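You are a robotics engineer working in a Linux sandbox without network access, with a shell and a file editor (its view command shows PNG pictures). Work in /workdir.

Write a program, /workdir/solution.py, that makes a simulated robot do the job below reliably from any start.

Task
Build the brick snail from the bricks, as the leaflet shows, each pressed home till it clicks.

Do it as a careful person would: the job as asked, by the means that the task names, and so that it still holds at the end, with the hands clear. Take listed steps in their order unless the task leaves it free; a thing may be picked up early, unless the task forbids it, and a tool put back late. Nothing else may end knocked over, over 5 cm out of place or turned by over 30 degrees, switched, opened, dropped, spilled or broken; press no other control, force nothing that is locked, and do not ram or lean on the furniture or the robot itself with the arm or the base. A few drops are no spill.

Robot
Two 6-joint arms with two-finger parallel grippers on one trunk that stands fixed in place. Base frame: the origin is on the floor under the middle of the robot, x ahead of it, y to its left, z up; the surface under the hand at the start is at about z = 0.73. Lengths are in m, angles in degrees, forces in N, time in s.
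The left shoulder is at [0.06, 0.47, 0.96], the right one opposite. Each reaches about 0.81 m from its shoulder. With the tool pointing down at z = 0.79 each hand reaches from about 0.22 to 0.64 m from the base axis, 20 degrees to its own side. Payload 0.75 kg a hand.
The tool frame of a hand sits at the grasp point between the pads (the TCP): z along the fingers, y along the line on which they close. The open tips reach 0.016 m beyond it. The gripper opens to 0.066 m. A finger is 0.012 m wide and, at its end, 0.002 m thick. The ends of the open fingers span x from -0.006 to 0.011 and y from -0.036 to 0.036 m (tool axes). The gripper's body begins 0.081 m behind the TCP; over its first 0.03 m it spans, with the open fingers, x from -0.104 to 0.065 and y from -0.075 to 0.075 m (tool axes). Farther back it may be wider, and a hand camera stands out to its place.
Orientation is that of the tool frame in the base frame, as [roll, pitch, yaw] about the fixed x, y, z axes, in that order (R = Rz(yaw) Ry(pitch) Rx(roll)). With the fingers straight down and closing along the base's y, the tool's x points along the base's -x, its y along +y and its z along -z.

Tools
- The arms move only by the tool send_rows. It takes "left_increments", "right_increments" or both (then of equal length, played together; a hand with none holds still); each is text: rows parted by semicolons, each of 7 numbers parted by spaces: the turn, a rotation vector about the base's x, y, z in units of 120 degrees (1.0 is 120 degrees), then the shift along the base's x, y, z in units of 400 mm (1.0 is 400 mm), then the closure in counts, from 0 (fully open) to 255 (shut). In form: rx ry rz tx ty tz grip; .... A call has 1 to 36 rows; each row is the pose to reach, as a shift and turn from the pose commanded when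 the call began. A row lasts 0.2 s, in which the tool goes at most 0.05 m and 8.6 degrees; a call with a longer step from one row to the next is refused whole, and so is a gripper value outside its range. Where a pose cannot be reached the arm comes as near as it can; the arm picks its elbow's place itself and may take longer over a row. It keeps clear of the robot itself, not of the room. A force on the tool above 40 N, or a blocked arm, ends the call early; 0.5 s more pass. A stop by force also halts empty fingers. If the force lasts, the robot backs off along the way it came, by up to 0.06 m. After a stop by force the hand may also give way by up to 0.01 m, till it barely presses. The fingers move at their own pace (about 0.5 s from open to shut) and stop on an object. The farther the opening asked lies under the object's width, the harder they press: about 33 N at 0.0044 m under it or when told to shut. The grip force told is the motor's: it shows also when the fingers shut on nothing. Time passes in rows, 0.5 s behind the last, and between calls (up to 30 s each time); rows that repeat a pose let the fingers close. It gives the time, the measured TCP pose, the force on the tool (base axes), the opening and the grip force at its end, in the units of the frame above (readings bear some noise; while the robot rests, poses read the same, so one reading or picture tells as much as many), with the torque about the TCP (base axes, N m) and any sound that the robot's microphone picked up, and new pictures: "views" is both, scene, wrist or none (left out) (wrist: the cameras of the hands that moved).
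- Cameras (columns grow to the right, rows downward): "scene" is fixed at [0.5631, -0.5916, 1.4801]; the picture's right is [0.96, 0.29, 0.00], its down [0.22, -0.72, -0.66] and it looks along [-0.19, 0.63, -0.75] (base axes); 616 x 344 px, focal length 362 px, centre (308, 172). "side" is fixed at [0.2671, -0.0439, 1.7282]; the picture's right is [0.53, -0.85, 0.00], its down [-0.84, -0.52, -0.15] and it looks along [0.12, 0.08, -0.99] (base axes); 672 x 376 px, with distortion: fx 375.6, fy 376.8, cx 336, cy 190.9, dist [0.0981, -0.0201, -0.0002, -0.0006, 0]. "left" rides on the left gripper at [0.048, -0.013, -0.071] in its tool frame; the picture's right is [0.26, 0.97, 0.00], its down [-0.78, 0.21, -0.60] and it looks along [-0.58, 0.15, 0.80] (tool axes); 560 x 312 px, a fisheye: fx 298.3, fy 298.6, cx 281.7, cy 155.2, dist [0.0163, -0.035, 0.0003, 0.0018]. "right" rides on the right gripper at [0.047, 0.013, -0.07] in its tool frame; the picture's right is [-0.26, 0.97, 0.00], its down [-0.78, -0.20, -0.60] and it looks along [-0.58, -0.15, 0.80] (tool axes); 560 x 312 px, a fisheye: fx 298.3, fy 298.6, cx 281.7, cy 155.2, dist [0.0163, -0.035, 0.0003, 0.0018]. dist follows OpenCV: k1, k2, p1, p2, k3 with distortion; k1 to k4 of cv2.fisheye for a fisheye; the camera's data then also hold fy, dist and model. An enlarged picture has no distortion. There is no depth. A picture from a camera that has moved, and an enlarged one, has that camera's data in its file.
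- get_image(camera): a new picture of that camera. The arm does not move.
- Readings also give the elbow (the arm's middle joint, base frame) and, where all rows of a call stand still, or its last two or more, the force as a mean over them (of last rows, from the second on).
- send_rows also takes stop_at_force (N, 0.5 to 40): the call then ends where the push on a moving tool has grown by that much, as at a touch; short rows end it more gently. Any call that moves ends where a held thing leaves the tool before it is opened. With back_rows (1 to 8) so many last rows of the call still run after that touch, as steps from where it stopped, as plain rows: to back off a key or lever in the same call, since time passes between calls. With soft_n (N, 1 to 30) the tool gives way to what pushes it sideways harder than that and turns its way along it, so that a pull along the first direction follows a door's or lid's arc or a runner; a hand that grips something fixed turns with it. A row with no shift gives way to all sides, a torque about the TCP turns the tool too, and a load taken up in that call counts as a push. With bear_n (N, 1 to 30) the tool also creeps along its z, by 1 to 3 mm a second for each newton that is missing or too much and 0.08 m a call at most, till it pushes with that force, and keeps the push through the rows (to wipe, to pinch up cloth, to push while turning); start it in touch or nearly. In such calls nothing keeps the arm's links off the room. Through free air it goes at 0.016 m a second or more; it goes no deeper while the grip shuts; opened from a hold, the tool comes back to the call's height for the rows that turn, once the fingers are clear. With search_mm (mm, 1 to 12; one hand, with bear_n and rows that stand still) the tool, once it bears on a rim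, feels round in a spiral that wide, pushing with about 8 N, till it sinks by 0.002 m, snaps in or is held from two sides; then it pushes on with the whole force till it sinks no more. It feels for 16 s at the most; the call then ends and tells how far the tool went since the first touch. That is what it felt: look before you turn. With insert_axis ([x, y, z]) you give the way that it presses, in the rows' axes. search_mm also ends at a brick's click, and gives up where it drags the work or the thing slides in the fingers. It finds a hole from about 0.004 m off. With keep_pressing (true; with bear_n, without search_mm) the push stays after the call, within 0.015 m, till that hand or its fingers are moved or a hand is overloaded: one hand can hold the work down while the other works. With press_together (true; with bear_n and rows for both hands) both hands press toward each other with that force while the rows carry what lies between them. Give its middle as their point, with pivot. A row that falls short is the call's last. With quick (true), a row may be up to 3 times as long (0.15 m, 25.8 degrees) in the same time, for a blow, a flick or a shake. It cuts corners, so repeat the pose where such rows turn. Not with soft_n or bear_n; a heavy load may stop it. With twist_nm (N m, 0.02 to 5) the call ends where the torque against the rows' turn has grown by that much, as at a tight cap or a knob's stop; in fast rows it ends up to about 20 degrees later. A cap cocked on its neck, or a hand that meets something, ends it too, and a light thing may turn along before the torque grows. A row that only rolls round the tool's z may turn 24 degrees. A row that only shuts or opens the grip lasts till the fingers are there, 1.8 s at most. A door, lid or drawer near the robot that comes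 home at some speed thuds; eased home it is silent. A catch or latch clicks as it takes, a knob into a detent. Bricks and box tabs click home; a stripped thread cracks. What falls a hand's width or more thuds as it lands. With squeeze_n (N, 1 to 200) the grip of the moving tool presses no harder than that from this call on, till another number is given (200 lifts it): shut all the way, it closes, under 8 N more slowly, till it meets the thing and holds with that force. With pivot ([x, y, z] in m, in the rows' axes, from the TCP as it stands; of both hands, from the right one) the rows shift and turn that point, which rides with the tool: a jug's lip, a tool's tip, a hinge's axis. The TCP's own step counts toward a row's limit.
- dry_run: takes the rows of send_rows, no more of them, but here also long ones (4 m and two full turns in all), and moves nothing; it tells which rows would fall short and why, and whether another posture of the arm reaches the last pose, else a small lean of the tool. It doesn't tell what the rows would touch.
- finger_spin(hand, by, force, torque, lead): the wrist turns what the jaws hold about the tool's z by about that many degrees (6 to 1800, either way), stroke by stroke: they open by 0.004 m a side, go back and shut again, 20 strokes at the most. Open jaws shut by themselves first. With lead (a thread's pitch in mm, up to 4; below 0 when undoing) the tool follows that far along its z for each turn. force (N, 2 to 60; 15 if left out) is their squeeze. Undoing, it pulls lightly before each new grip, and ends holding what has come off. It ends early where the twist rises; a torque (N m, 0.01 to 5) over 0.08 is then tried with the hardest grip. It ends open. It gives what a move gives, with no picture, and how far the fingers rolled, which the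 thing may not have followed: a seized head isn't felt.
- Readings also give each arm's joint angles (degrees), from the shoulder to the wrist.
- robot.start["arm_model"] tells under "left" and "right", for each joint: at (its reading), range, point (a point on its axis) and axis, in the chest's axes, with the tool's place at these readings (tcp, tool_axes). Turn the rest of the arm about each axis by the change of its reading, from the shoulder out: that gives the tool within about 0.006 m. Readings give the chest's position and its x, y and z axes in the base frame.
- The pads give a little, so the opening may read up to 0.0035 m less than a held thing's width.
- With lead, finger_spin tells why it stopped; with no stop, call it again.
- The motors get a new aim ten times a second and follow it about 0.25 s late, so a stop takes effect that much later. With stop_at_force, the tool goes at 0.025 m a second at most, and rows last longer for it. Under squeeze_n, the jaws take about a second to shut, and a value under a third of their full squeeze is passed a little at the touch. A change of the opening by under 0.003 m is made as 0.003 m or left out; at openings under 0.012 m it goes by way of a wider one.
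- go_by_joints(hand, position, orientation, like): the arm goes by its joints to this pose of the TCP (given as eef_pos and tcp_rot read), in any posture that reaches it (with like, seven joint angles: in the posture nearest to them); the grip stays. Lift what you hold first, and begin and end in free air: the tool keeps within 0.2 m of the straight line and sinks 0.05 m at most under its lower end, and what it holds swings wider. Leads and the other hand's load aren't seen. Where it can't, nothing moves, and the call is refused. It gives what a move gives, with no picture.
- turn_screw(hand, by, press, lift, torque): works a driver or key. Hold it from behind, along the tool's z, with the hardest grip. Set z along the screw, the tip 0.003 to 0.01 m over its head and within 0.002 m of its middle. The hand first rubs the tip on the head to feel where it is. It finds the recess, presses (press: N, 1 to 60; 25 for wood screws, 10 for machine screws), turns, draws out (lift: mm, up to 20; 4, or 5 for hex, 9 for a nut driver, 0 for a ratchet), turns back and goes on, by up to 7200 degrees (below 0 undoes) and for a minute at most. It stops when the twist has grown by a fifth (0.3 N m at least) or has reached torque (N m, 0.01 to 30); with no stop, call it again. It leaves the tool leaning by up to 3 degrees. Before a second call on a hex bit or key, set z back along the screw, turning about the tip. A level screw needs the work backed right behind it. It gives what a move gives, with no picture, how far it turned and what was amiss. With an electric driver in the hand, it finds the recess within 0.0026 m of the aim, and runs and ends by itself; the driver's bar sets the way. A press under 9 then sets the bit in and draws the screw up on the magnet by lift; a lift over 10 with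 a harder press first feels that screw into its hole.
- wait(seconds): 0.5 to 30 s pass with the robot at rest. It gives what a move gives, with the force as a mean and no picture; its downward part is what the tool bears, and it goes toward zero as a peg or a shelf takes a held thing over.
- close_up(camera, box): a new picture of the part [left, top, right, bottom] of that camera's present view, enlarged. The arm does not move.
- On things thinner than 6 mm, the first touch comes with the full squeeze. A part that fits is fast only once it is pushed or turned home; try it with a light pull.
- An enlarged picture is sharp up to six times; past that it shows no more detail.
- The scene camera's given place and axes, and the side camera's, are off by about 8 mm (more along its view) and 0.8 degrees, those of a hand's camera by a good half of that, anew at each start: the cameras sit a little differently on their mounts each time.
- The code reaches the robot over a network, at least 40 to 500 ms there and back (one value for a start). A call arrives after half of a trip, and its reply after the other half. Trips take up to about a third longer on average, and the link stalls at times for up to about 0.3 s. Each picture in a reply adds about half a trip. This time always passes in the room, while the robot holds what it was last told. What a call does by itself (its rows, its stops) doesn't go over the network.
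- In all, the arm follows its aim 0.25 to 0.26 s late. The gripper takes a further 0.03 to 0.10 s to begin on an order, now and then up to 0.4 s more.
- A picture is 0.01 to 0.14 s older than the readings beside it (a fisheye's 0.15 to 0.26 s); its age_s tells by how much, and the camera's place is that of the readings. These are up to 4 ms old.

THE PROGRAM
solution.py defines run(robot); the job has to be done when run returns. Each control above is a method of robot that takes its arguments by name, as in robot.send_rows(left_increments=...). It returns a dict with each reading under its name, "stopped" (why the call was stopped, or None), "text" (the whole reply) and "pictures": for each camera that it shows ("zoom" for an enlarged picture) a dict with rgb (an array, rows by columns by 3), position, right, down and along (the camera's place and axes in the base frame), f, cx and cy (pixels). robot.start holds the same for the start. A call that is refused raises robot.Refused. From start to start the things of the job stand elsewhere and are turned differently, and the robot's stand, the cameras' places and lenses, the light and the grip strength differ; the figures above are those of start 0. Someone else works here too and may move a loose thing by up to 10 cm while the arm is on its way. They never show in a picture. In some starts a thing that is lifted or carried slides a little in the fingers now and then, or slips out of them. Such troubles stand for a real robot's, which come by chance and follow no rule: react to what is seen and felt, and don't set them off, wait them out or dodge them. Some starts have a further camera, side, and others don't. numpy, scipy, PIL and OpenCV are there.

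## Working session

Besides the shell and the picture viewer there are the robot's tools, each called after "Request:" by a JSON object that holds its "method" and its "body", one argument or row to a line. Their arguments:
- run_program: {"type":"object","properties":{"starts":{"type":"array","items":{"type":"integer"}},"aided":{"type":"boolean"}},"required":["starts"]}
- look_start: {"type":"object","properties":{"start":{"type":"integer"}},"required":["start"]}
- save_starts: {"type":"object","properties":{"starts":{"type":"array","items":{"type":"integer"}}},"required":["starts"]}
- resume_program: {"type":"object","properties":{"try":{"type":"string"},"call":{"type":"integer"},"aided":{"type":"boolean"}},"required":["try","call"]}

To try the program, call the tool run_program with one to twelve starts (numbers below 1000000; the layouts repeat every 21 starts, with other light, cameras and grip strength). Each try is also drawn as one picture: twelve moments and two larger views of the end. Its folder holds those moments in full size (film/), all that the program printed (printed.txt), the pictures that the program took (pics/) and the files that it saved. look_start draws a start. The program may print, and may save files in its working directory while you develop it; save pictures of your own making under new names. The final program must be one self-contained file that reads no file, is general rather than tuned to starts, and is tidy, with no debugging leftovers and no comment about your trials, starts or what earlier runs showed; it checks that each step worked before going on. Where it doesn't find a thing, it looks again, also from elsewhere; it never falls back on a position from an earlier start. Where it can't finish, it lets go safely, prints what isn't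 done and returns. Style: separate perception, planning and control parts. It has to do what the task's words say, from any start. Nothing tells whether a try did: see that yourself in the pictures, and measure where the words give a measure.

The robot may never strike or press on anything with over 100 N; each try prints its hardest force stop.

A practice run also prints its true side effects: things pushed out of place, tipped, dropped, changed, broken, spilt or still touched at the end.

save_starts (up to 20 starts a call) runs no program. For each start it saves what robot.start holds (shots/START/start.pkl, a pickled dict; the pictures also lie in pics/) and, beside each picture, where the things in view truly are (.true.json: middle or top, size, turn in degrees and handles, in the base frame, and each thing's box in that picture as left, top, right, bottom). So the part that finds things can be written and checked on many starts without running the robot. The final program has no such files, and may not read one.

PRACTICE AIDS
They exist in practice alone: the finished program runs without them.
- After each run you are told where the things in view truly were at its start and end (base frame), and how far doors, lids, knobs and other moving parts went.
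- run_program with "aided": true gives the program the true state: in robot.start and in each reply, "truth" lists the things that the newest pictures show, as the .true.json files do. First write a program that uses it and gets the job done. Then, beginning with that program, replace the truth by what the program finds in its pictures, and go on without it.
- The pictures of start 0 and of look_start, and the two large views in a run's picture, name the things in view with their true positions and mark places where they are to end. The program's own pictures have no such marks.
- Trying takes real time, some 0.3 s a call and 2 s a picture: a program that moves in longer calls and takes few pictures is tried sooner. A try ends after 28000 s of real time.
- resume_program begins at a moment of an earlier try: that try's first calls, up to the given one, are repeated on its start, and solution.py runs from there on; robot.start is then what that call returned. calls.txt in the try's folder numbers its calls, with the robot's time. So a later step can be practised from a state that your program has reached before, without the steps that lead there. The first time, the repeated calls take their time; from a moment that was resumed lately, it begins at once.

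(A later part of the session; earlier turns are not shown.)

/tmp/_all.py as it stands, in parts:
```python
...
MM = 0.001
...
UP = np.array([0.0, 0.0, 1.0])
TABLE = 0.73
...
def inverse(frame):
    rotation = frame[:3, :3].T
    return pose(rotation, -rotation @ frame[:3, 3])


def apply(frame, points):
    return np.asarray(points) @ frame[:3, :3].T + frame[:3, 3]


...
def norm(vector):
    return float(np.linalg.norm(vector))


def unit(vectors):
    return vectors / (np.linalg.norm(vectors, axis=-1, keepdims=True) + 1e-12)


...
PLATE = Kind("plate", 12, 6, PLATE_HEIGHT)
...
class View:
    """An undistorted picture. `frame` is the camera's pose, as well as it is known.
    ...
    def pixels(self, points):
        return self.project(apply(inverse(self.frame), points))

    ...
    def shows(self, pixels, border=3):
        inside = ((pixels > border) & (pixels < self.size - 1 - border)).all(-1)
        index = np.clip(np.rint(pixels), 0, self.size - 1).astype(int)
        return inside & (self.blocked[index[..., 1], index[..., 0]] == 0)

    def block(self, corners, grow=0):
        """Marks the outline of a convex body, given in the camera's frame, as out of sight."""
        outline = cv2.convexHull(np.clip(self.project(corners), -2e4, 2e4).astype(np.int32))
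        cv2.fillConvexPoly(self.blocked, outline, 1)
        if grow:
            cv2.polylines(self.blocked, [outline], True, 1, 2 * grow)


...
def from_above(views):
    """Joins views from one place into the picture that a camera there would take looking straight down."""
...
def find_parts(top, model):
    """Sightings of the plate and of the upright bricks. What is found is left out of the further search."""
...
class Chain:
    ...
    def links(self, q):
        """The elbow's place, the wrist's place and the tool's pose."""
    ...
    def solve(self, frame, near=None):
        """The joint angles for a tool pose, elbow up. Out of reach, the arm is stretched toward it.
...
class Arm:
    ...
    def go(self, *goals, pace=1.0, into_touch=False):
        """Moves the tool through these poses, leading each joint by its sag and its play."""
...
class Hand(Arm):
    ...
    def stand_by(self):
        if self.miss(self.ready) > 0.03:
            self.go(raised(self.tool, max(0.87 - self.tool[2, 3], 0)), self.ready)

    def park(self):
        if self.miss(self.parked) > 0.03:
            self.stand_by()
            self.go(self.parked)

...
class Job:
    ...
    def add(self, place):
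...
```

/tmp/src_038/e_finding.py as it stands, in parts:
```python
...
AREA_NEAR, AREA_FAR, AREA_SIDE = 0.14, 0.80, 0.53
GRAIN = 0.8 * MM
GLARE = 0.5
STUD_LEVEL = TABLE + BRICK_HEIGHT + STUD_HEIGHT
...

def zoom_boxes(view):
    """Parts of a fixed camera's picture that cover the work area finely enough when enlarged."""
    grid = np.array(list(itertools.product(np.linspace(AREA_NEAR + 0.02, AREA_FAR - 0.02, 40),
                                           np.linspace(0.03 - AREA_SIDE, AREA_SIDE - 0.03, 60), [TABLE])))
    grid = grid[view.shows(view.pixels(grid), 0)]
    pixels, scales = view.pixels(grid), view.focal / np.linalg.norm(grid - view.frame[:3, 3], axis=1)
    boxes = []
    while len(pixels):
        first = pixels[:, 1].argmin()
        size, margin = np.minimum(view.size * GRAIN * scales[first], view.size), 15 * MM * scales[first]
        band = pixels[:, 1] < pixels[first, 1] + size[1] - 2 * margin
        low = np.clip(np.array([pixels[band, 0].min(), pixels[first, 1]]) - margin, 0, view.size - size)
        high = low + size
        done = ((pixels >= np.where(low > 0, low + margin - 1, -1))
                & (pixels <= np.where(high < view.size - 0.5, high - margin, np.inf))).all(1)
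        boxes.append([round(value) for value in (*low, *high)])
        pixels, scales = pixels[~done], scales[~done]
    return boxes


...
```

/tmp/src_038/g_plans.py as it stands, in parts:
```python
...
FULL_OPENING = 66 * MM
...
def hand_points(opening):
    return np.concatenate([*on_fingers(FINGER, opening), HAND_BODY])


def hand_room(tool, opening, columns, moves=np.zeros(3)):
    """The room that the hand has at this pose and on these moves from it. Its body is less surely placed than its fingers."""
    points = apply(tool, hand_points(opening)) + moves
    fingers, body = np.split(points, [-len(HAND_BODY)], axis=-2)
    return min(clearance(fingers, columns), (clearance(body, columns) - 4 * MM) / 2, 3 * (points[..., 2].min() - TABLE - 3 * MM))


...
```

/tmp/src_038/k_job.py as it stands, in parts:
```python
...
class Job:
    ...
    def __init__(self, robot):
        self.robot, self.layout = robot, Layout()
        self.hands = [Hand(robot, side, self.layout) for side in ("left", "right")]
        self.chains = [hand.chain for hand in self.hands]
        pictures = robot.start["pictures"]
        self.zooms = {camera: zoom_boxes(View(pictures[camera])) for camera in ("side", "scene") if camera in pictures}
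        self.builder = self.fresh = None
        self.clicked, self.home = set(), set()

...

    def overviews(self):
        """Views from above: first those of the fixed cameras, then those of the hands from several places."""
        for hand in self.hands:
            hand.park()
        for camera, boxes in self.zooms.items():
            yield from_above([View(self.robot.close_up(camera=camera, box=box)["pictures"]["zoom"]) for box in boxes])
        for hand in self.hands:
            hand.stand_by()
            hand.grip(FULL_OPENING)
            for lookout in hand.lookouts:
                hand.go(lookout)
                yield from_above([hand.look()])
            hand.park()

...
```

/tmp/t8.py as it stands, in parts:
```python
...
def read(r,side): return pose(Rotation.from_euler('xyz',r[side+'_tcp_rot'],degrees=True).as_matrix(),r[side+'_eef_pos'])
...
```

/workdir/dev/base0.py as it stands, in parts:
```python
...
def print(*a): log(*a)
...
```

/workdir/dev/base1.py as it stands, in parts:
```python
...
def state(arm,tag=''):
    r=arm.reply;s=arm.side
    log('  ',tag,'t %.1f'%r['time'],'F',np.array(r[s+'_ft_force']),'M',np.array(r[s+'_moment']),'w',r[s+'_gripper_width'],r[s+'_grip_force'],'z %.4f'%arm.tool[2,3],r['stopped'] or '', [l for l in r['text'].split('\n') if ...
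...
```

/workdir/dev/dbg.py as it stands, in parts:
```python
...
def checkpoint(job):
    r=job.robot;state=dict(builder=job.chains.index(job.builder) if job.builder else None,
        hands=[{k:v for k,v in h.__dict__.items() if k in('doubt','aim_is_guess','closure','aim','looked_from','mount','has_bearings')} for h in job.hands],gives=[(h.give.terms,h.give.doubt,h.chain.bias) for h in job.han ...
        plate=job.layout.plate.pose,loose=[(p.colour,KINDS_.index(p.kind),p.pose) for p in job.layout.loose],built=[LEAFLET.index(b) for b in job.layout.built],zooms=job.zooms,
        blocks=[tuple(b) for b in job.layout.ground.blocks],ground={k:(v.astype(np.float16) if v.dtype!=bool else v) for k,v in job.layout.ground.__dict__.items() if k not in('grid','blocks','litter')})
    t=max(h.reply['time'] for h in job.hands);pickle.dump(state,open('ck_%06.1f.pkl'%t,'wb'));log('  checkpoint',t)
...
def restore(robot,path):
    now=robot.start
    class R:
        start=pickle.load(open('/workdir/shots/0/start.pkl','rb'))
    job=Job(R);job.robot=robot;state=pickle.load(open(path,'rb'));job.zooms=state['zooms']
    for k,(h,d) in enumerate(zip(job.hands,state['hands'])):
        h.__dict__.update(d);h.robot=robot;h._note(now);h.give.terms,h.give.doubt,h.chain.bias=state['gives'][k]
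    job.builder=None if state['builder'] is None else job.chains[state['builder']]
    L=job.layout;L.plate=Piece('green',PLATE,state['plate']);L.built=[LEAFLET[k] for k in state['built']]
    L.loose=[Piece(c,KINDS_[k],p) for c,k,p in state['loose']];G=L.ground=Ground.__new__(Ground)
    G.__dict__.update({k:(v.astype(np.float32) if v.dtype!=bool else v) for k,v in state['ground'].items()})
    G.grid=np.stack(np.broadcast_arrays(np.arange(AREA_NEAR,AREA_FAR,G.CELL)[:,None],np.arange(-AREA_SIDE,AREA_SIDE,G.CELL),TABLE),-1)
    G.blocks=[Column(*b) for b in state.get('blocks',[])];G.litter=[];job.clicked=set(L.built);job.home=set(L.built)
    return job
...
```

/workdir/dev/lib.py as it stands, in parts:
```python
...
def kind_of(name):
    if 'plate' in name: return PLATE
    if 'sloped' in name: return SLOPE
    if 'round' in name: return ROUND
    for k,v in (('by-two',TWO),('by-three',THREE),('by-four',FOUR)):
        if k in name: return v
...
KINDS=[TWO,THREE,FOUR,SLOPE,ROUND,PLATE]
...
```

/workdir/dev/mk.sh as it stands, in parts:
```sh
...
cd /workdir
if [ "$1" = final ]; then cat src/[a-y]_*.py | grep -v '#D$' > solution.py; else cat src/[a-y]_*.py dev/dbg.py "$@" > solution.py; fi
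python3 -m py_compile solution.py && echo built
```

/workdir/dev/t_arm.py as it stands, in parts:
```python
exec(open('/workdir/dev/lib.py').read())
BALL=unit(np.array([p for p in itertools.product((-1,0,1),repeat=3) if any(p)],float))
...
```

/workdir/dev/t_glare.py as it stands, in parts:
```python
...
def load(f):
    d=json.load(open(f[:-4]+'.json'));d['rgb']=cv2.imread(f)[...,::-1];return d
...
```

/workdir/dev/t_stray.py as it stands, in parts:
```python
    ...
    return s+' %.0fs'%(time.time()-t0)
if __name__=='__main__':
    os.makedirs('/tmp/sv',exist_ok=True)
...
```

Request:
{"method": "run_program", "body": {
  "starts": [1,7,19,20]
}}

```text
start 1: the program ran to its end; ended at 154 s after 108 calls; force stops 0; side effects: none; picture: runs/040_start1/film.png
truly, at the start (base frame, m): green base plate middle [0.568, -0.123, 0.735], turned 92.0 degrees; yellow two-by-two sloped brick middle [0.662, -0.291, 0.742], turned 77.0 degrees; yellow two-by-four brick middle [0.668, -0.082, 0.742], turned -105.0 degrees; yellow two-by-four brick middle [0.43, -0.187, 0.742], turned 171.0 degrees; red two-by-three brick middle [0.489, 0.082, 0.742], turned -102.0 degrees; white two-by-three brick middle [0.362, -0.398, 0.742], turned -130.0 degrees; yellow two-by-two brick middle [0.405, 0.152, 0.742], turned -26.0 degrees; white two-by-two brick middle [0.466, -0.08, 0.742], turned 76.0 degrees; blue two-by-four brick middle [0.504, -0.38, 0.742], turned -96.0 degrees; red two-by-two sloped brick middle [0.593, -0.261, 0.742], turned 100.0 degrees; white two-by-two brick middle [0.66, -0.364, 0.742], turned 121.0 degrees; red two-by-two sloped brick middle [0.676, 0.225, 0.742], turned -43.0 degrees; yellow two-by-three brick middle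 [0.394, -0.093, 0.742], turned 119.0 degrees; black round brick middle [0.526, 0.19, 0.742], turned 80.0 degrees; black round brick middle [0.466, 0.019, 0.742], turned -179.0 degrees
truly, at the end (base frame, m): green base plate middle [0.568, -0.123, 0.735], turned 92.0 degrees; yellow two-by-two sloped brick middle [0.662, -0.291, 0.742], turned 77.0 degrees; yellow two-by-four brick middle [0.668, -0.082, 0.742], turned -105.0 degrees; yellow two-by-four brick middle [0.43, -0.187, 0.742], turned 171.0 degrees; red two-by-three brick middle [0.489, 0.082, 0.742], turned -102.0 degrees; white two-by-three brick middle [0.362, -0.398, 0.742], turned -130.0 degrees; yellow two-by-two brick middle [0.405, 0.152, 0.742], turned -26.0 degrees; white two-by-two brick middle [0.466, -0.08, 0.742], turned 76.0 degrees; blue two-by-four brick middle [0.504, -0.38, 0.742], turned -96.0 degrees; red two-by-two sloped brick middle [0.593, -0.261, 0.742], turned 100.0 degrees; white two-by-two brick middle [0.66, -0.364, 0.742], turned 121.0 degrees; red two-by-two sloped brick middle [0.676, 0.225, 0.742], turned -43.0 degrees; yellow two-by-three brick middle [0.394, -0.093, 0.742], turned 119.0 degrees; black round brick middle [0.526, 0.19, 0.742], turned 80.0 degrees; black round brick middle [0.466, 0.019, 0.742], turned -179.0 degrees; gift box front wall middle [0.376, 0.63, 0.731], turned to 0.0 degrees (shut 90.0, open 0.0)
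truly, parts that move: gift box right front ear turns from 90 (shut) to 0 (open) degrees: -0 at the start, -0 to -0 on the way, -0 at the end; gift box front wall turns from 90 (shut) to 0 (open) degrees: 0 at the start, 0 to 0 on the way, 0 at the end; gift box right outer wall turns from 90 (shut) to 0 (open) degrees: -0 at the start, -0 to -0 on the way, -0 at the end; gift box right back ear turns from 90 (shut) to 0 (open) degrees: 0 at the start, 0 to 0 on the way, 0 at the end

start 7: the program ran to its end; ended at 183 s after 108 calls; force stops 0; side effects: none; picture: runs/040_start7/film.png
truly, at the start (base frame, m): green base plate middle [0.46, 0.011, 0.735], turned -174.0 degrees; yellow two-by-two sloped brick middle [0.319, -0.123, 0.742], turned -53.0 degrees; yellow two-by-four brick middle [0.521, 0.167, 0.742], turned 74.0 degrees; yellow two-by-four brick middle [0.606, -0.231, 0.742], turned 164.0 degrees; red two-by-three brick middle [0.32, 0.434, 0.742], turned 143.0 degrees; white two-by-three brick middle [0.616, -0.111, 0.742], turned -106.0 degrees; yellow two-by-two brick middle [0.619, 0.196, 0.742], turned 118.0 degrees; white two-by-two brick middle [0.533, 0.343, 0.742], turned 133.0 degrees; blue two-by-four brick middle [0.494, -0.122, 0.742], turned -67.0 degrees; red two-by-two sloped brick middle [0.314, 0.052, 0.742], turned -151.0 degrees; white two-by-two brick middle [0.418, -0.125, 0.742], turned 149.0 degrees; red two-by-two sloped brick middle [0.516, 0.407, 0.742], turned -41.0 degrees; yellow two-by-three brick middle [0.316, 0.155, 0.742], turned -27.0 degrees; black round brick middle [0.737, 0.402, 0.742], turned 57.0 degrees; black round brick middle [0.585, 0.303, 0.742], turned 52.0 degrees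; sticker middle [0.481, 0.525, 0.805], turned -90.0 degrees
truly, at the end (base frame, m): green base plate middle [0.46, 0.011, 0.735], turned -174.0 degrees; yellow two-by-two sloped brick middle [0.319, -0.123, 0.742], turned -53.0 degrees; yellow two-by-four brick middle [0.521, 0.167, 0.742], turned 74.0 degrees; yellow two-by-four brick middle [0.606, -0.231, 0.742], turned 164.0 degrees; red two-by-three brick middle [0.32, 0.434, 0.742], turned 143.0 degrees; white two-by-three brick middle [0.616, -0.111, 0.742], turned -106.0 degrees; yellow two-by-two brick middle [0.619, 0.196, 0.742], turned 118.0 degrees; white two-by-two brick middle [0.533, 0.343, 0.742], turned 133.0 degrees; blue two-by-four brick middle [0.494, -0.122, 0.742], turned -67.0 degrees; red two-by-two sloped brick middle [0.314, 0.052, 0.742], turned -151.0 degrees; white two-by-two brick middle [0.418, -0.125, 0.742], turned 149.0 degrees; red two-by-two sloped brick middle [0.516, 0.407, 0.742], turned -41.0 degrees; yellow two-by-three brick middle [0.316, 0.155, 0.742], turned -27.0 degrees; black round brick middle [0.737, 0.402, 0.742], turned 57.0 degrees; black round brick middle [0.585, 0.303, 0.742], turned 52.0 degrees; gift box right front ear middle [0.327, 0.72, 0.731], turned to -0.0 degrees (shut 90.0, open 0.0)
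truly, parts that move: gift box right front ear turns from 90 (shut) to 0 (open) degrees: -0 at the start, -0 to -0 on the way, -0 at the end

start 19: the program ran to its end; ended at 174 s after 108 calls; force stops 0; side effects: none; picture: runs/040_start19/film.png
truly, at the start (base frame, m): green base plate middle [0.453, -0.129, 0.735], turned 177.0 degrees; yellow two-by-two sloped brick middle [0.478, -0.247, 0.742], turned -83.0 degrees; yellow two-by-four brick middle [0.396, 0.109, 0.742], turned -21.0 degrees; yellow two-by-four brick middle [0.502, 0.016, 0.742], turned 111.0 degrees; red two-by-three brick middle [0.24, -0.101, 0.742], turned -118.0 degrees; white two-by-three brick middle [0.32, -0.38, 0.742], turned -172.0 degrees; yellow two-by-two brick middle [0.313, -0.018, 0.742], turned -68.0 degrees; white two-by-two brick middle [0.477, 0.206, 0.742], turned -155.0 degrees; blue two-by-four brick middle [0.372, -0.276, 0.742], turned -5.0 degrees; red two-by-two sloped brick middle [0.261, -0.193, 0.742], turned -170.0 degrees; white two-by-two brick middle [0.241, -0.284, 0.742], turned 62.0 degrees; red two-by-two sloped brick middle [0.239, 0.088, 0.742], turned 63.0 degrees; yellow two-by-three brick middle [0.314, 0.069, 0.742], turned -158.0 degrees; black round brick middle [0.212, 0.218, 0.742], turned -129.0 degrees; black round brick middle [0.268, 0.232, 0.742], turned -178.0 degrees; brick snail leaflet middle [0.67, -0.061, 0.863], turned -92.0 degrees
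truly, at the end (base frame, m): green base plate middle [0.453, -0.129, 0.735], turned 177.0 degrees; yellow two-by-two sloped brick middle [0.478, -0.247, 0.742], turned -83.0 degrees; yellow two-by-four brick middle [0.396, 0.109, 0.742], turned -21.0 degrees; yellow two-by-four brick middle [0.502, 0.016, 0.742], turned 111.0 degrees; red two-by-three brick middle [0.24, -0.101, 0.742], turned -118.0 degrees; white two-by-three brick middle [0.32, -0.38, 0.742], turned -172.0 degrees; yellow two-by-two brick middle [0.313, -0.018, 0.742], turned -68.0 degrees; white two-by-two brick middle [0.477, 0.206, 0.742], turned -155.0 degrees; blue two-by-four brick middle [0.372, -0.276, 0.742], turned -5.0 degrees; red two-by-two sloped brick middle [0.261, -0.193, 0.742], turned -170.0 degrees; white two-by-two brick middle [0.241, -0.284, 0.742], turned 62.0 degrees; red two-by-two sloped brick middle [0.239, 0.088, 0.742], turned 63.0 degrees; yellow two-by-three brick middle [0.314, 0.069, 0.742], turned -158.0 degrees; black round brick middle [0.212, 0.218, 0.742], turned -129.0 degrees; black round brick middle [0.268, 0.232, 0.742], turned -178.0 degrees; gift box front wall middle [0.226, 0.68, 0.731], turned to 0.0 degrees (shut 90.0, open 0.0)
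truly, parts that move: gift box front wall turns from 90 (shut) to 0 (open) degrees: 0 at the start, 0 to 0 on the way, 0 at the end; gift box right lid wing turns from 90 (shut) to 0 (open) degrees: 0 at the start, 0 to 0 on the way, 0 at the end

start 20: the program ran to its end; ended at 172 s after 108 calls; force stops 0; side effects: none; picture: runs/040_start20/film.png
truly, at the start (base frame, m): green base plate middle [0.466, -0.117, 0.735], turned 83.0 degrees; yellow two-by-two sloped brick middle [0.304, -0.28, 0.742], turned -87.0 degrees; yellow two-by-four brick middle [0.257, -0.038, 0.742], turned -165.0 degrees; yellow two-by-four brick middle [0.422, 0.02, 0.742], turned 179.0 degrees; red two-by-three brick middle [0.369, 0.146, 0.742], turned 78.0 degrees; white two-by-three brick middle [0.394, -0.398, 0.742], turned -96.0 degrees; yellow two-by-two brick middle [0.31, 0.083, 0.742], turned -7.0 degrees; white two-by-two brick middle [0.541, 0.058, 0.742], turned -156.0 degrees; blue two-by-four brick middle [0.409, -0.333, 0.742], turned -14.0 degrees; red two-by-two sloped brick middle [0.336, -0.096, 0.742], turned 127.0 degrees; white two-by-two brick middle [0.311, -0.158, 0.742], turned 127.0 degrees; red two-by-two sloped brick middle [0.241, 0.029, 0.742], turned -85.0 degrees; yellow two-by-three brick middle [0.288, 0.282, 0.742], turned -21.0 degrees; black round brick middle [0.421, 0.064, 0.742], turned 13.0 degrees; black round brick middle [0.491, 0.181, 0.742], turned -164.0 degrees; sticker middle [0.381, 0.325, 0.805], turned -90.0 degrees
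truly, at the end (base frame, m): green base plate middle [0.466, -0.117, 0.735], turned 83.0 degrees; yellow two-by-two sloped brick middle [0.304, -0.28, 0.742], turned -87.0 degrees; yellow two-by-four brick middle [0.257, -0.038, 0.742], turned -165.0 degrees; yellow two-by-four brick middle [0.422, 0.02, 0.742], turned 179.0 degrees; red two-by-three brick middle [0.369, 0.146, 0.742], turned 78.0 degrees; white two-by-three brick middle [0.394, -0.398, 0.742], turned -96.0 degrees; yellow two-by-two brick middle [0.31, 0.083, 0.742], turned -7.0 degrees; white two-by-two brick middle [0.541, 0.058, 0.742], turned -156.0 degrees; blue two-by-four brick middle [0.409, -0.333, 0.742], turned -14.0 degrees; red two-by-two sloped brick middle [0.336, -0.096, 0.742], turned 127.0 degrees; white two-by-two brick middle [0.311, -0.158, 0.742], turned 127.0 degrees; red two-by-two sloped brick middle [0.241, 0.029, 0.742], turned -85.0 degrees; yellow two-by-three brick middle [0.288, 0.282, 0.742], turned -21.0 degrees; black round brick middle [0.421, 0.064, 0.742], turned 13.0 degrees; black round brick middle [0.491, 0.181, 0.742], turned -164.0 degrees; gift box front wall middle [0.226, 0.63, 0.731], turned to 0.0 degrees (shut 90.0, open 0.0)
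truly, parts that move: gift box front wall turns from 90 (shut) to 0 (open) degrees: 0 at the start, 0 to 0 on the way, 0 at the end; gift box right outer wall turns from 90 (shut) to 0 (open) degrees: -0 at the start, -0 to -0 on the way, -0 at the end; gift box right lid wing turns from 90 (shut) to 0 (open) degrees: 0 at the start, 0 to 0 on the way, 0 at the end
```

```bash
cd /workdir && cat > dev/t_look.py <<'EOF'
exec(open('/workdir/dev/lib.py').read())
def mk(d):
    F=d['frame'];v=View(dict(rgb=d['rgb'],f=d['f'],cx=d['centre'][0]+.5,cy=d['centre'][1]+.5,position=F[:3,3],right=F[:3,0],down=F[:3,1],along=F[:3,2]));v.blocked=d['blocked'];return v
if __name__=='__main__':
  for s in sys.argv[1:]:
    looks=pickle.load(open(f'runs/040_start{s}/looks.pkl','rb'));res={}
    for k,d in looks.items():
        top=from_above([mk(d)]);t=time.time();f=find_parts(top,PLATE.alone)
        res[k]=[(KINDS.index(x.kind),x.pose,x.tint,x.score) for x in f]
    pickle.dump(res,open(f'/tmp/look_{s}.pkl','wb'))
EOF
(python3 dev/t_look.py 1 7 & python3 dev/t_look.py 19 20; wait); ls shots/1/pics; python3 -c "
import json;print(json.load(open('shots/1/pics/000_side.true.json')))" | cut -c1-700
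```

```text
Still running in the background as job /tmp/bash_jobs.1000/6ee41a917f21 (pid 11419).
```

```bash
cd /workdir && cat dev/t_stray.py; ls runs/03*/sv_* | wc -l; cat /tmp/bash_jobs.1000/6ee41a917f21/stdout; ls /tmp/look_*
```

```text
exec(open('/workdir/dev/lib.py').read())
def load_sv(path):
    d=pickle.load(open(path,'rb'));F=d['frame']
    v=View(dict(rgb=d['rgb'],f=d['f'],cx=d['centre'][0]+.5,cy=d['centre'][1]+.5,right=F[:3,0],down=F[:3,1],along=F[:3,2],position=F[:3,3]));v.blocked=d['blocked'].copy()
    d['piece']=Piece(d['piece'][0],KINDS[d['piece'][1]],None);d['model']=PLATE.alone+[(LEAFLET[k].kind,LEAFLET[k].pose) for k in d['built']]
    d['loose']=[Piece(c,KINDS[k],p) for c,k,p in d['loose']]
    for o in d['loose']: v.block(apply(inverse(v.frame)@o.pose,o.kind.outline),grow=8)
    t=path.replace('sv_','st_');T=pickle.load(open(t,'rb')) if os.path.exists(t) else []
    d['true']=[x for x in T if d['piece'].colour in x['name'] and kind_of(x['name']) is d['piece'].kind and norm(np.array(x['centre'][:2])-d['spot'][:2])<.15 and not(x['tilt']<2 and min(abs(x['centre'][2]-z) for z in(.748,.767,.7865,.806))<.0012)]
    return v,d
def one(path):
    v,d=load_sv(path);find_stray.all.clear();t0=time.time()
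    _,f=find_stray(v,d['piece'],d['spot'],d['model'],d['plate']);k=d['piece'].kind
    A=sorted(find_stray.all,key=lambda a:-a[0]);U=[]
    for a in A:
        p=v.frame@a[1].pose
        if not any(norm(p[2,:3]-(v.frame@u[1].pose)[2,:3])<.3 and norm(apply(p,k.outline).mean(0)-apply(v.frame@u[1].pose,k.outline).mean(0))<.008 for u in U): U.append(a)
    s='%s %s T%s -> %s | '%(path[14:].replace('start','').replace('.pkl',''),d['piece'],[(x['tilt'],x['centre'][2]) for x in d['true']],None if f is None else '%d z%.3f'%(tilt_of(f)/DEG,apply(f,k.outline)[:,2].min()))
    s+=' ; '.join('w%.0f s%.2f n%d t%d c%.1f'%(a[0],a[1].score,a[1].count,tilt_of(v.frame@a[1].pose)/DEG,a[2]) for a in U[:3])
    img=draw(v,d['model'],d['plate'],col=(255,255,0))
    if f is not None: img=draw(v,k.alone,inverse(v.frame)@f,img,(255,0,255))
    img[v.blocked>0]//=2
    cv2.imwrite('/tmp/sv/'+path[14:].replace('/','_').replace('.pkl','.jpg'),img)
    return s+' %.0fs'%(time.time()-t0)
if __name__=='__main__':
    os.makedirs('/tmp/sv',exist_ok=True)
    from multiprocessing import Pool
    P=[p for a in sys.argv[1:] for p in sorted(glob.glob('/workdir/runs/'+a))]
    with Pool(2) as pool:
        for s in pool.imap(one,P): print(s,flush=True)
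44ls: cannot access '/tmp/look_*': No such file or directory
```

```bash
cd /workdir && cp -r src /tmp/src_039 && cat > /tmp/ed.py <<'EOF'
import sys;sys.path.insert(0,'/workdir')
from dev.sub import *
# ---- arms in the fixed cameras' views
sub('src/e_finding.py','''def zoom_boxes(view):
    """Parts of a fixed camera's picture that cover the work area finely enough when enlarged."""
    grid = np.array(list(itertools.product(np.linspace(AREA_NEAR + 0.02, AREA_FAR - 0.02, 40),
                                           np.linspace(0.03 - AREA_SIDE, AREA_SIDE - 0.03, 60), [TABLE])))
    grid = grid[view.shows(view.pixels(grid), 0)]
''','''def zoom_boxes(view):
    """Parts of a fixed camera's picture that cover the work area finely enough when enlarged."""
    grid = AREA[view.shows(view.pixels(AREA), 0)]
''')
sub('src/e_finding.py','''GRAIN = 0.8 * MM
''','''AREA = np.array(list(itertools.product(np.linspace(AREA_NEAR + 0.02, AREA_FAR - 0.02, 40),
                                       np.linspace(0.03 - AREA_SIDE, AREA_SIDE - 0.03, 60), [TABLE])))
GRAIN = 0.8 * MM
''')
sub('src/g_plans.py','''def hand_room(tool''','''def block_arm(view, chain, q):
    """Marks what an arm hides of a fixed camera's view. Its upper part is bent at a corner behind the elbow."""
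    ball = unit(np.array([step for step in itertools.product((-1, 0, 1), repeat=3) if any(step)]))
    elbow, wrist, tool = chain.links(q)
    corner = chain.shoulder + 0.95 * (chain.links(q - (0, chain.crook, 0, 0, 0, 0))[0] - chain.shoulder)
    rods = [(chain.shoulder - 0.1 * UP, chain.shoulder, 60 * MM), (chain.shoulder, corner, 33 * MM),
            (corner, elbow, 56 * MM), (elbow, wrist, 50 * MM)]
    bodies = [np.r_[start + radius * ball, end + radius * ball] for start, end, radius in rods]
    for body in bodies + [np.r_[wrist + 60 * MM * ball, apply(tool, hand_points(FULL_OPENING))]]:
        view.block(apply(inverse(view.frame), body))


def uncovering_poses(picture, chain, first, others):
    """The few of the other poses in which an arm lets a fixed camera see what it hides in the first."""
    def shown(tool):
        view = View(picture)
        block_arm(view, chain, chain.solve(tool))
        return view.shows(view.pixels(AREA), 0)

    seen, options, chosen = shown(first), [(shown(tool), tool) for tool in others], []
    while True:
        more, tool = max(options, key=lambda option: (option[0] & ~seen).sum())
        if (more & ~seen).mean() < 0.01:
            return chosen
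        seen, chosen = seen | more, chosen + [tool]


def hand_room(tool''')
sub('src/k_job.py','''        pictures = robot.start["pictures"]
        self.zooms = {camera: zoom_boxes(View(pictures[camera])) for camera in ("side", "scene") if camera in pictures}
''','''        pictures = robot.start["pictures"]
        self.fixed_cameras = {camera: pictures[camera] for camera in ("side", "scene") if camera in pictures}
''')
sub('src/k_job.py','''        for camera, boxes in self.zooms.items():
            yield from_above([View(self.robot.close_up(camera=camera, box=box)["pictures"]["zoom"]) for box in boxes])
''','''        for camera, picture in self.fixed_cameras.items():
            views = self.close_ups(camera)
            for hand in self.hands:
                for tool in uncovering_poses(picture, hand.chain, hand.parked, hand.lookouts):
                    hand.stand_by()
                    hand.go(tool)
                    views += self.close_ups(camera)
                hand.park()
            yield from_above(views)
''')
sub('src/k_job.py','''    def overviews(self):''','''    def close_ups(self, camera):
        """Enlarged views of the work area from a fixed camera, without what the arms hide."""
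        boxes = zoom_boxes(View(self.fixed_cameras[camera]))
        views = [View(self.robot.close_up(camera=camera, box=box)["pictures"]["zoom"]) for box in boxes]
        for view, hand in itertools.product(views, self.hands):
            block_arm(view, hand.chain, hand.joints)
        return views

    def overviews(self):''')
sub('dev/dbg.py','zooms=job.zooms,','cams=job.fixed_cameras,')
sub('dev/dbg.py',"job.zooms=state['zooms']","job.fixed_cameras=state['cams']")
EOF
python3 /tmp/ed.py
```

```text
(no output)
```

```bash
cd /workdir && ls /tmp/look_* ; ps aux | grep t_look | head -3
```

```text
/tmp/look_1.pkl
/tmp/look_19.pkl
agent    11686  0.0  0.0   4320  2700 ?        S    09:44   0:00 grep t_look
```

```bash
cd /workdir && cat > dev/t_look2.py <<'EOF'
exec(open('/workdir/dev/lib.py').read())
R={};T={}
for s in (1,7,19,20):
    if not os.path.exists(f'/tmp/look_{s}.pkl'): continue
    res=pickle.load(open(f'/tmp/look_{s}.pkl','rb'))
    things={}
    for cam in('side','scene'):
        j=json.load(open(f'shots/{s}/pics/000_{cam}.true.json'));j=j if isinstance(j,list) else j.get('things',j)
        for t in j:
            if kind_of(t['name']) and ('brick' in t['name'] or 'plate' in t['name']) and 'leaflet' not in t['name']: things[(s,t['name'],round(t['centre'][0],3))]=t
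    T.update(things)
    for k,f in res.items():
        hit=set();false=0
        for kind,p,tint,sc in f:
            m=[(norm(p[:2,3]-t['centre'][:2]),n) for n,t in things.items() if kind_of(t['name']) is KINDS[kind]]
            d,n=min(m)
            if d<.045: hit.add(n)
            else: false+=1
        r=R.setdefault(k,[set(),0]);r[0]|=hit;r[1]+=false
print(len(T),'things')
for h in(.93,1.):
    for spans in((.25,),(.39,),(.52,),(.25,.52),(.25,.39,.52)):
        K=[k for k in R if k[1]==h and k[2] in spans];c=Counter(n for k in K for n in R[k][0])
        print(h,spans,'found',len(c),'twice',sum(v>1 for v in c.values()),'plates',[c[n] for n in T if 'plate' in n[1]],'false',sum(R[k][1] for k in K),[ (n[0],n[1][:18],T[n]['centre'][:2]) for n in T if n not in c] if len(spans)>1 else '')
EOF
sleep 240; python3 dev/t_look2.py
```

```text
45 things
0.93 (0.25,) found 30 twice 17 plates [0, 3, 1] false 1 
0.93 (0.39,) found 36 twice 25 plates [1, 1, 2] false 8 
0.93 (0.52,) found 35 twice 22 plates [1, 3, 3] false 9 
0.93 (0.25, 0.52) found 45 twice 37 plates [1, 6, 4] false 10 []
0.93 (0.25, 0.39, 0.52) found 45 twice 41 plates [2, 7, 6] false 18 []
1.0 (0.25,) found 32 twice 19 plates [0, 4, 1] false 2 
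1.0 (0.39,) found 36 twice 33 plates [2, 2, 2] false 9 
1.0 (0.52,) found 38 twice 29 plates [3, 4, 3] false 8 
1.0 (0.25, 0.52) found 45 twice 41 plates [3, 8, 4] false 10 []
1.0 (0.25, 0.39, 0.52) found 45 twice 42 plates [5, 10, 6] false 19 []
```

```bash
cd /workdir && sed -i 's/            else: false+=1/            else: false+=1;k[1]==1 and k[2]!=.39 and print(s,k,KINDS[kind].form,KINDS[kind].columns,p[:2,3],tint,"%.2f"%sc,"d %.3f"%d)/' dev/t_look2.py && python3 dev/t_look2.py
```

```text
1 ('right', 1.0, 0.52, 40) brick 2 [ 0.494 -0.356] [-0.653 -0.099  0.751] 0.67 d 0.166
7 ('left', 1.0, 0.52, 15) brick 4 [0.542 0.082] [-0.478  0.578 -0.09 ] 0.59 d 0.087
7 ('left', 1.0, 0.52, 62) round 1 [0.515 0.165] [ 0.529  0.275 -0.803] 0.56 d 0.155
7 ('right', 1.0, 0.52, 15) brick 3 [ 0.502 -0.126] [-0.379 -0.131  0.527] 0.54 d 0.115
19 ('left', 1.0, 0.25, 15) brick 2 [0.353 0.153] [ 0.551  0.245 -0.797] 0.64 d 0.135
19 ('left', 1.0, 0.52, 62) brick 2 [0.525 0.026] [ 0.54   0.262 -0.8  ] 0.61 d 0.186
19 ('left', 1.0, 0.52, 62) brick 4 [ 0.38  -0.098] [-0.482  0.689 -0.217] 0.65 d 0.167
19 ('left', 1.0, 0.52, 62) brick 2 [ 0.374 -0.142] [-0.472  0.685 -0.224] 0.60 d 0.138
19 ('right', 1.0, 0.25, 15) slope 2 [ 0.363 -0.282] [-0.646 -0.108  0.756] 0.58 d 0.120
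19 ('right', 1.0, 0.52, 40) brick 3 [0.396 0.109] [ 0.561  0.23  -0.795] 0.58 d 0.091
45 things
0.93 (0.25,) found 30 twice 17 plates [0, 3, 1] false 1 
0.93 (0.39,) found 36 twice 25 plates [1, 1, 2] false 8 
0.93 (0.52,) found 35 twice 22 plates [1, 3, 3] false 9 
0.93 (0.25, 0.52) found 45 twice 37 plates [1, 6, 4] false 10 []
0.93 (0.25, 0.39, 0.52) found 45 twice 41 plates [2, 7, 6] false 18 []
1.0 (0.25,) found 32 twice 19 plates [0, 4, 1] false 2 
1.0 (0.39,) found 36 twice 33 plates [2, 2, 2] false 9 
1.0 (0.52,) found 38 twice 29 plates [3, 4, 3] false 8 
1.0 (0.25, 0.52) found 45 twice 41 plates [3, 8, 4] false 10 []
1.0 (0.25, 0.39, 0.52) found 45 twice 42 plates [5, 10, 6] false 19 []
```

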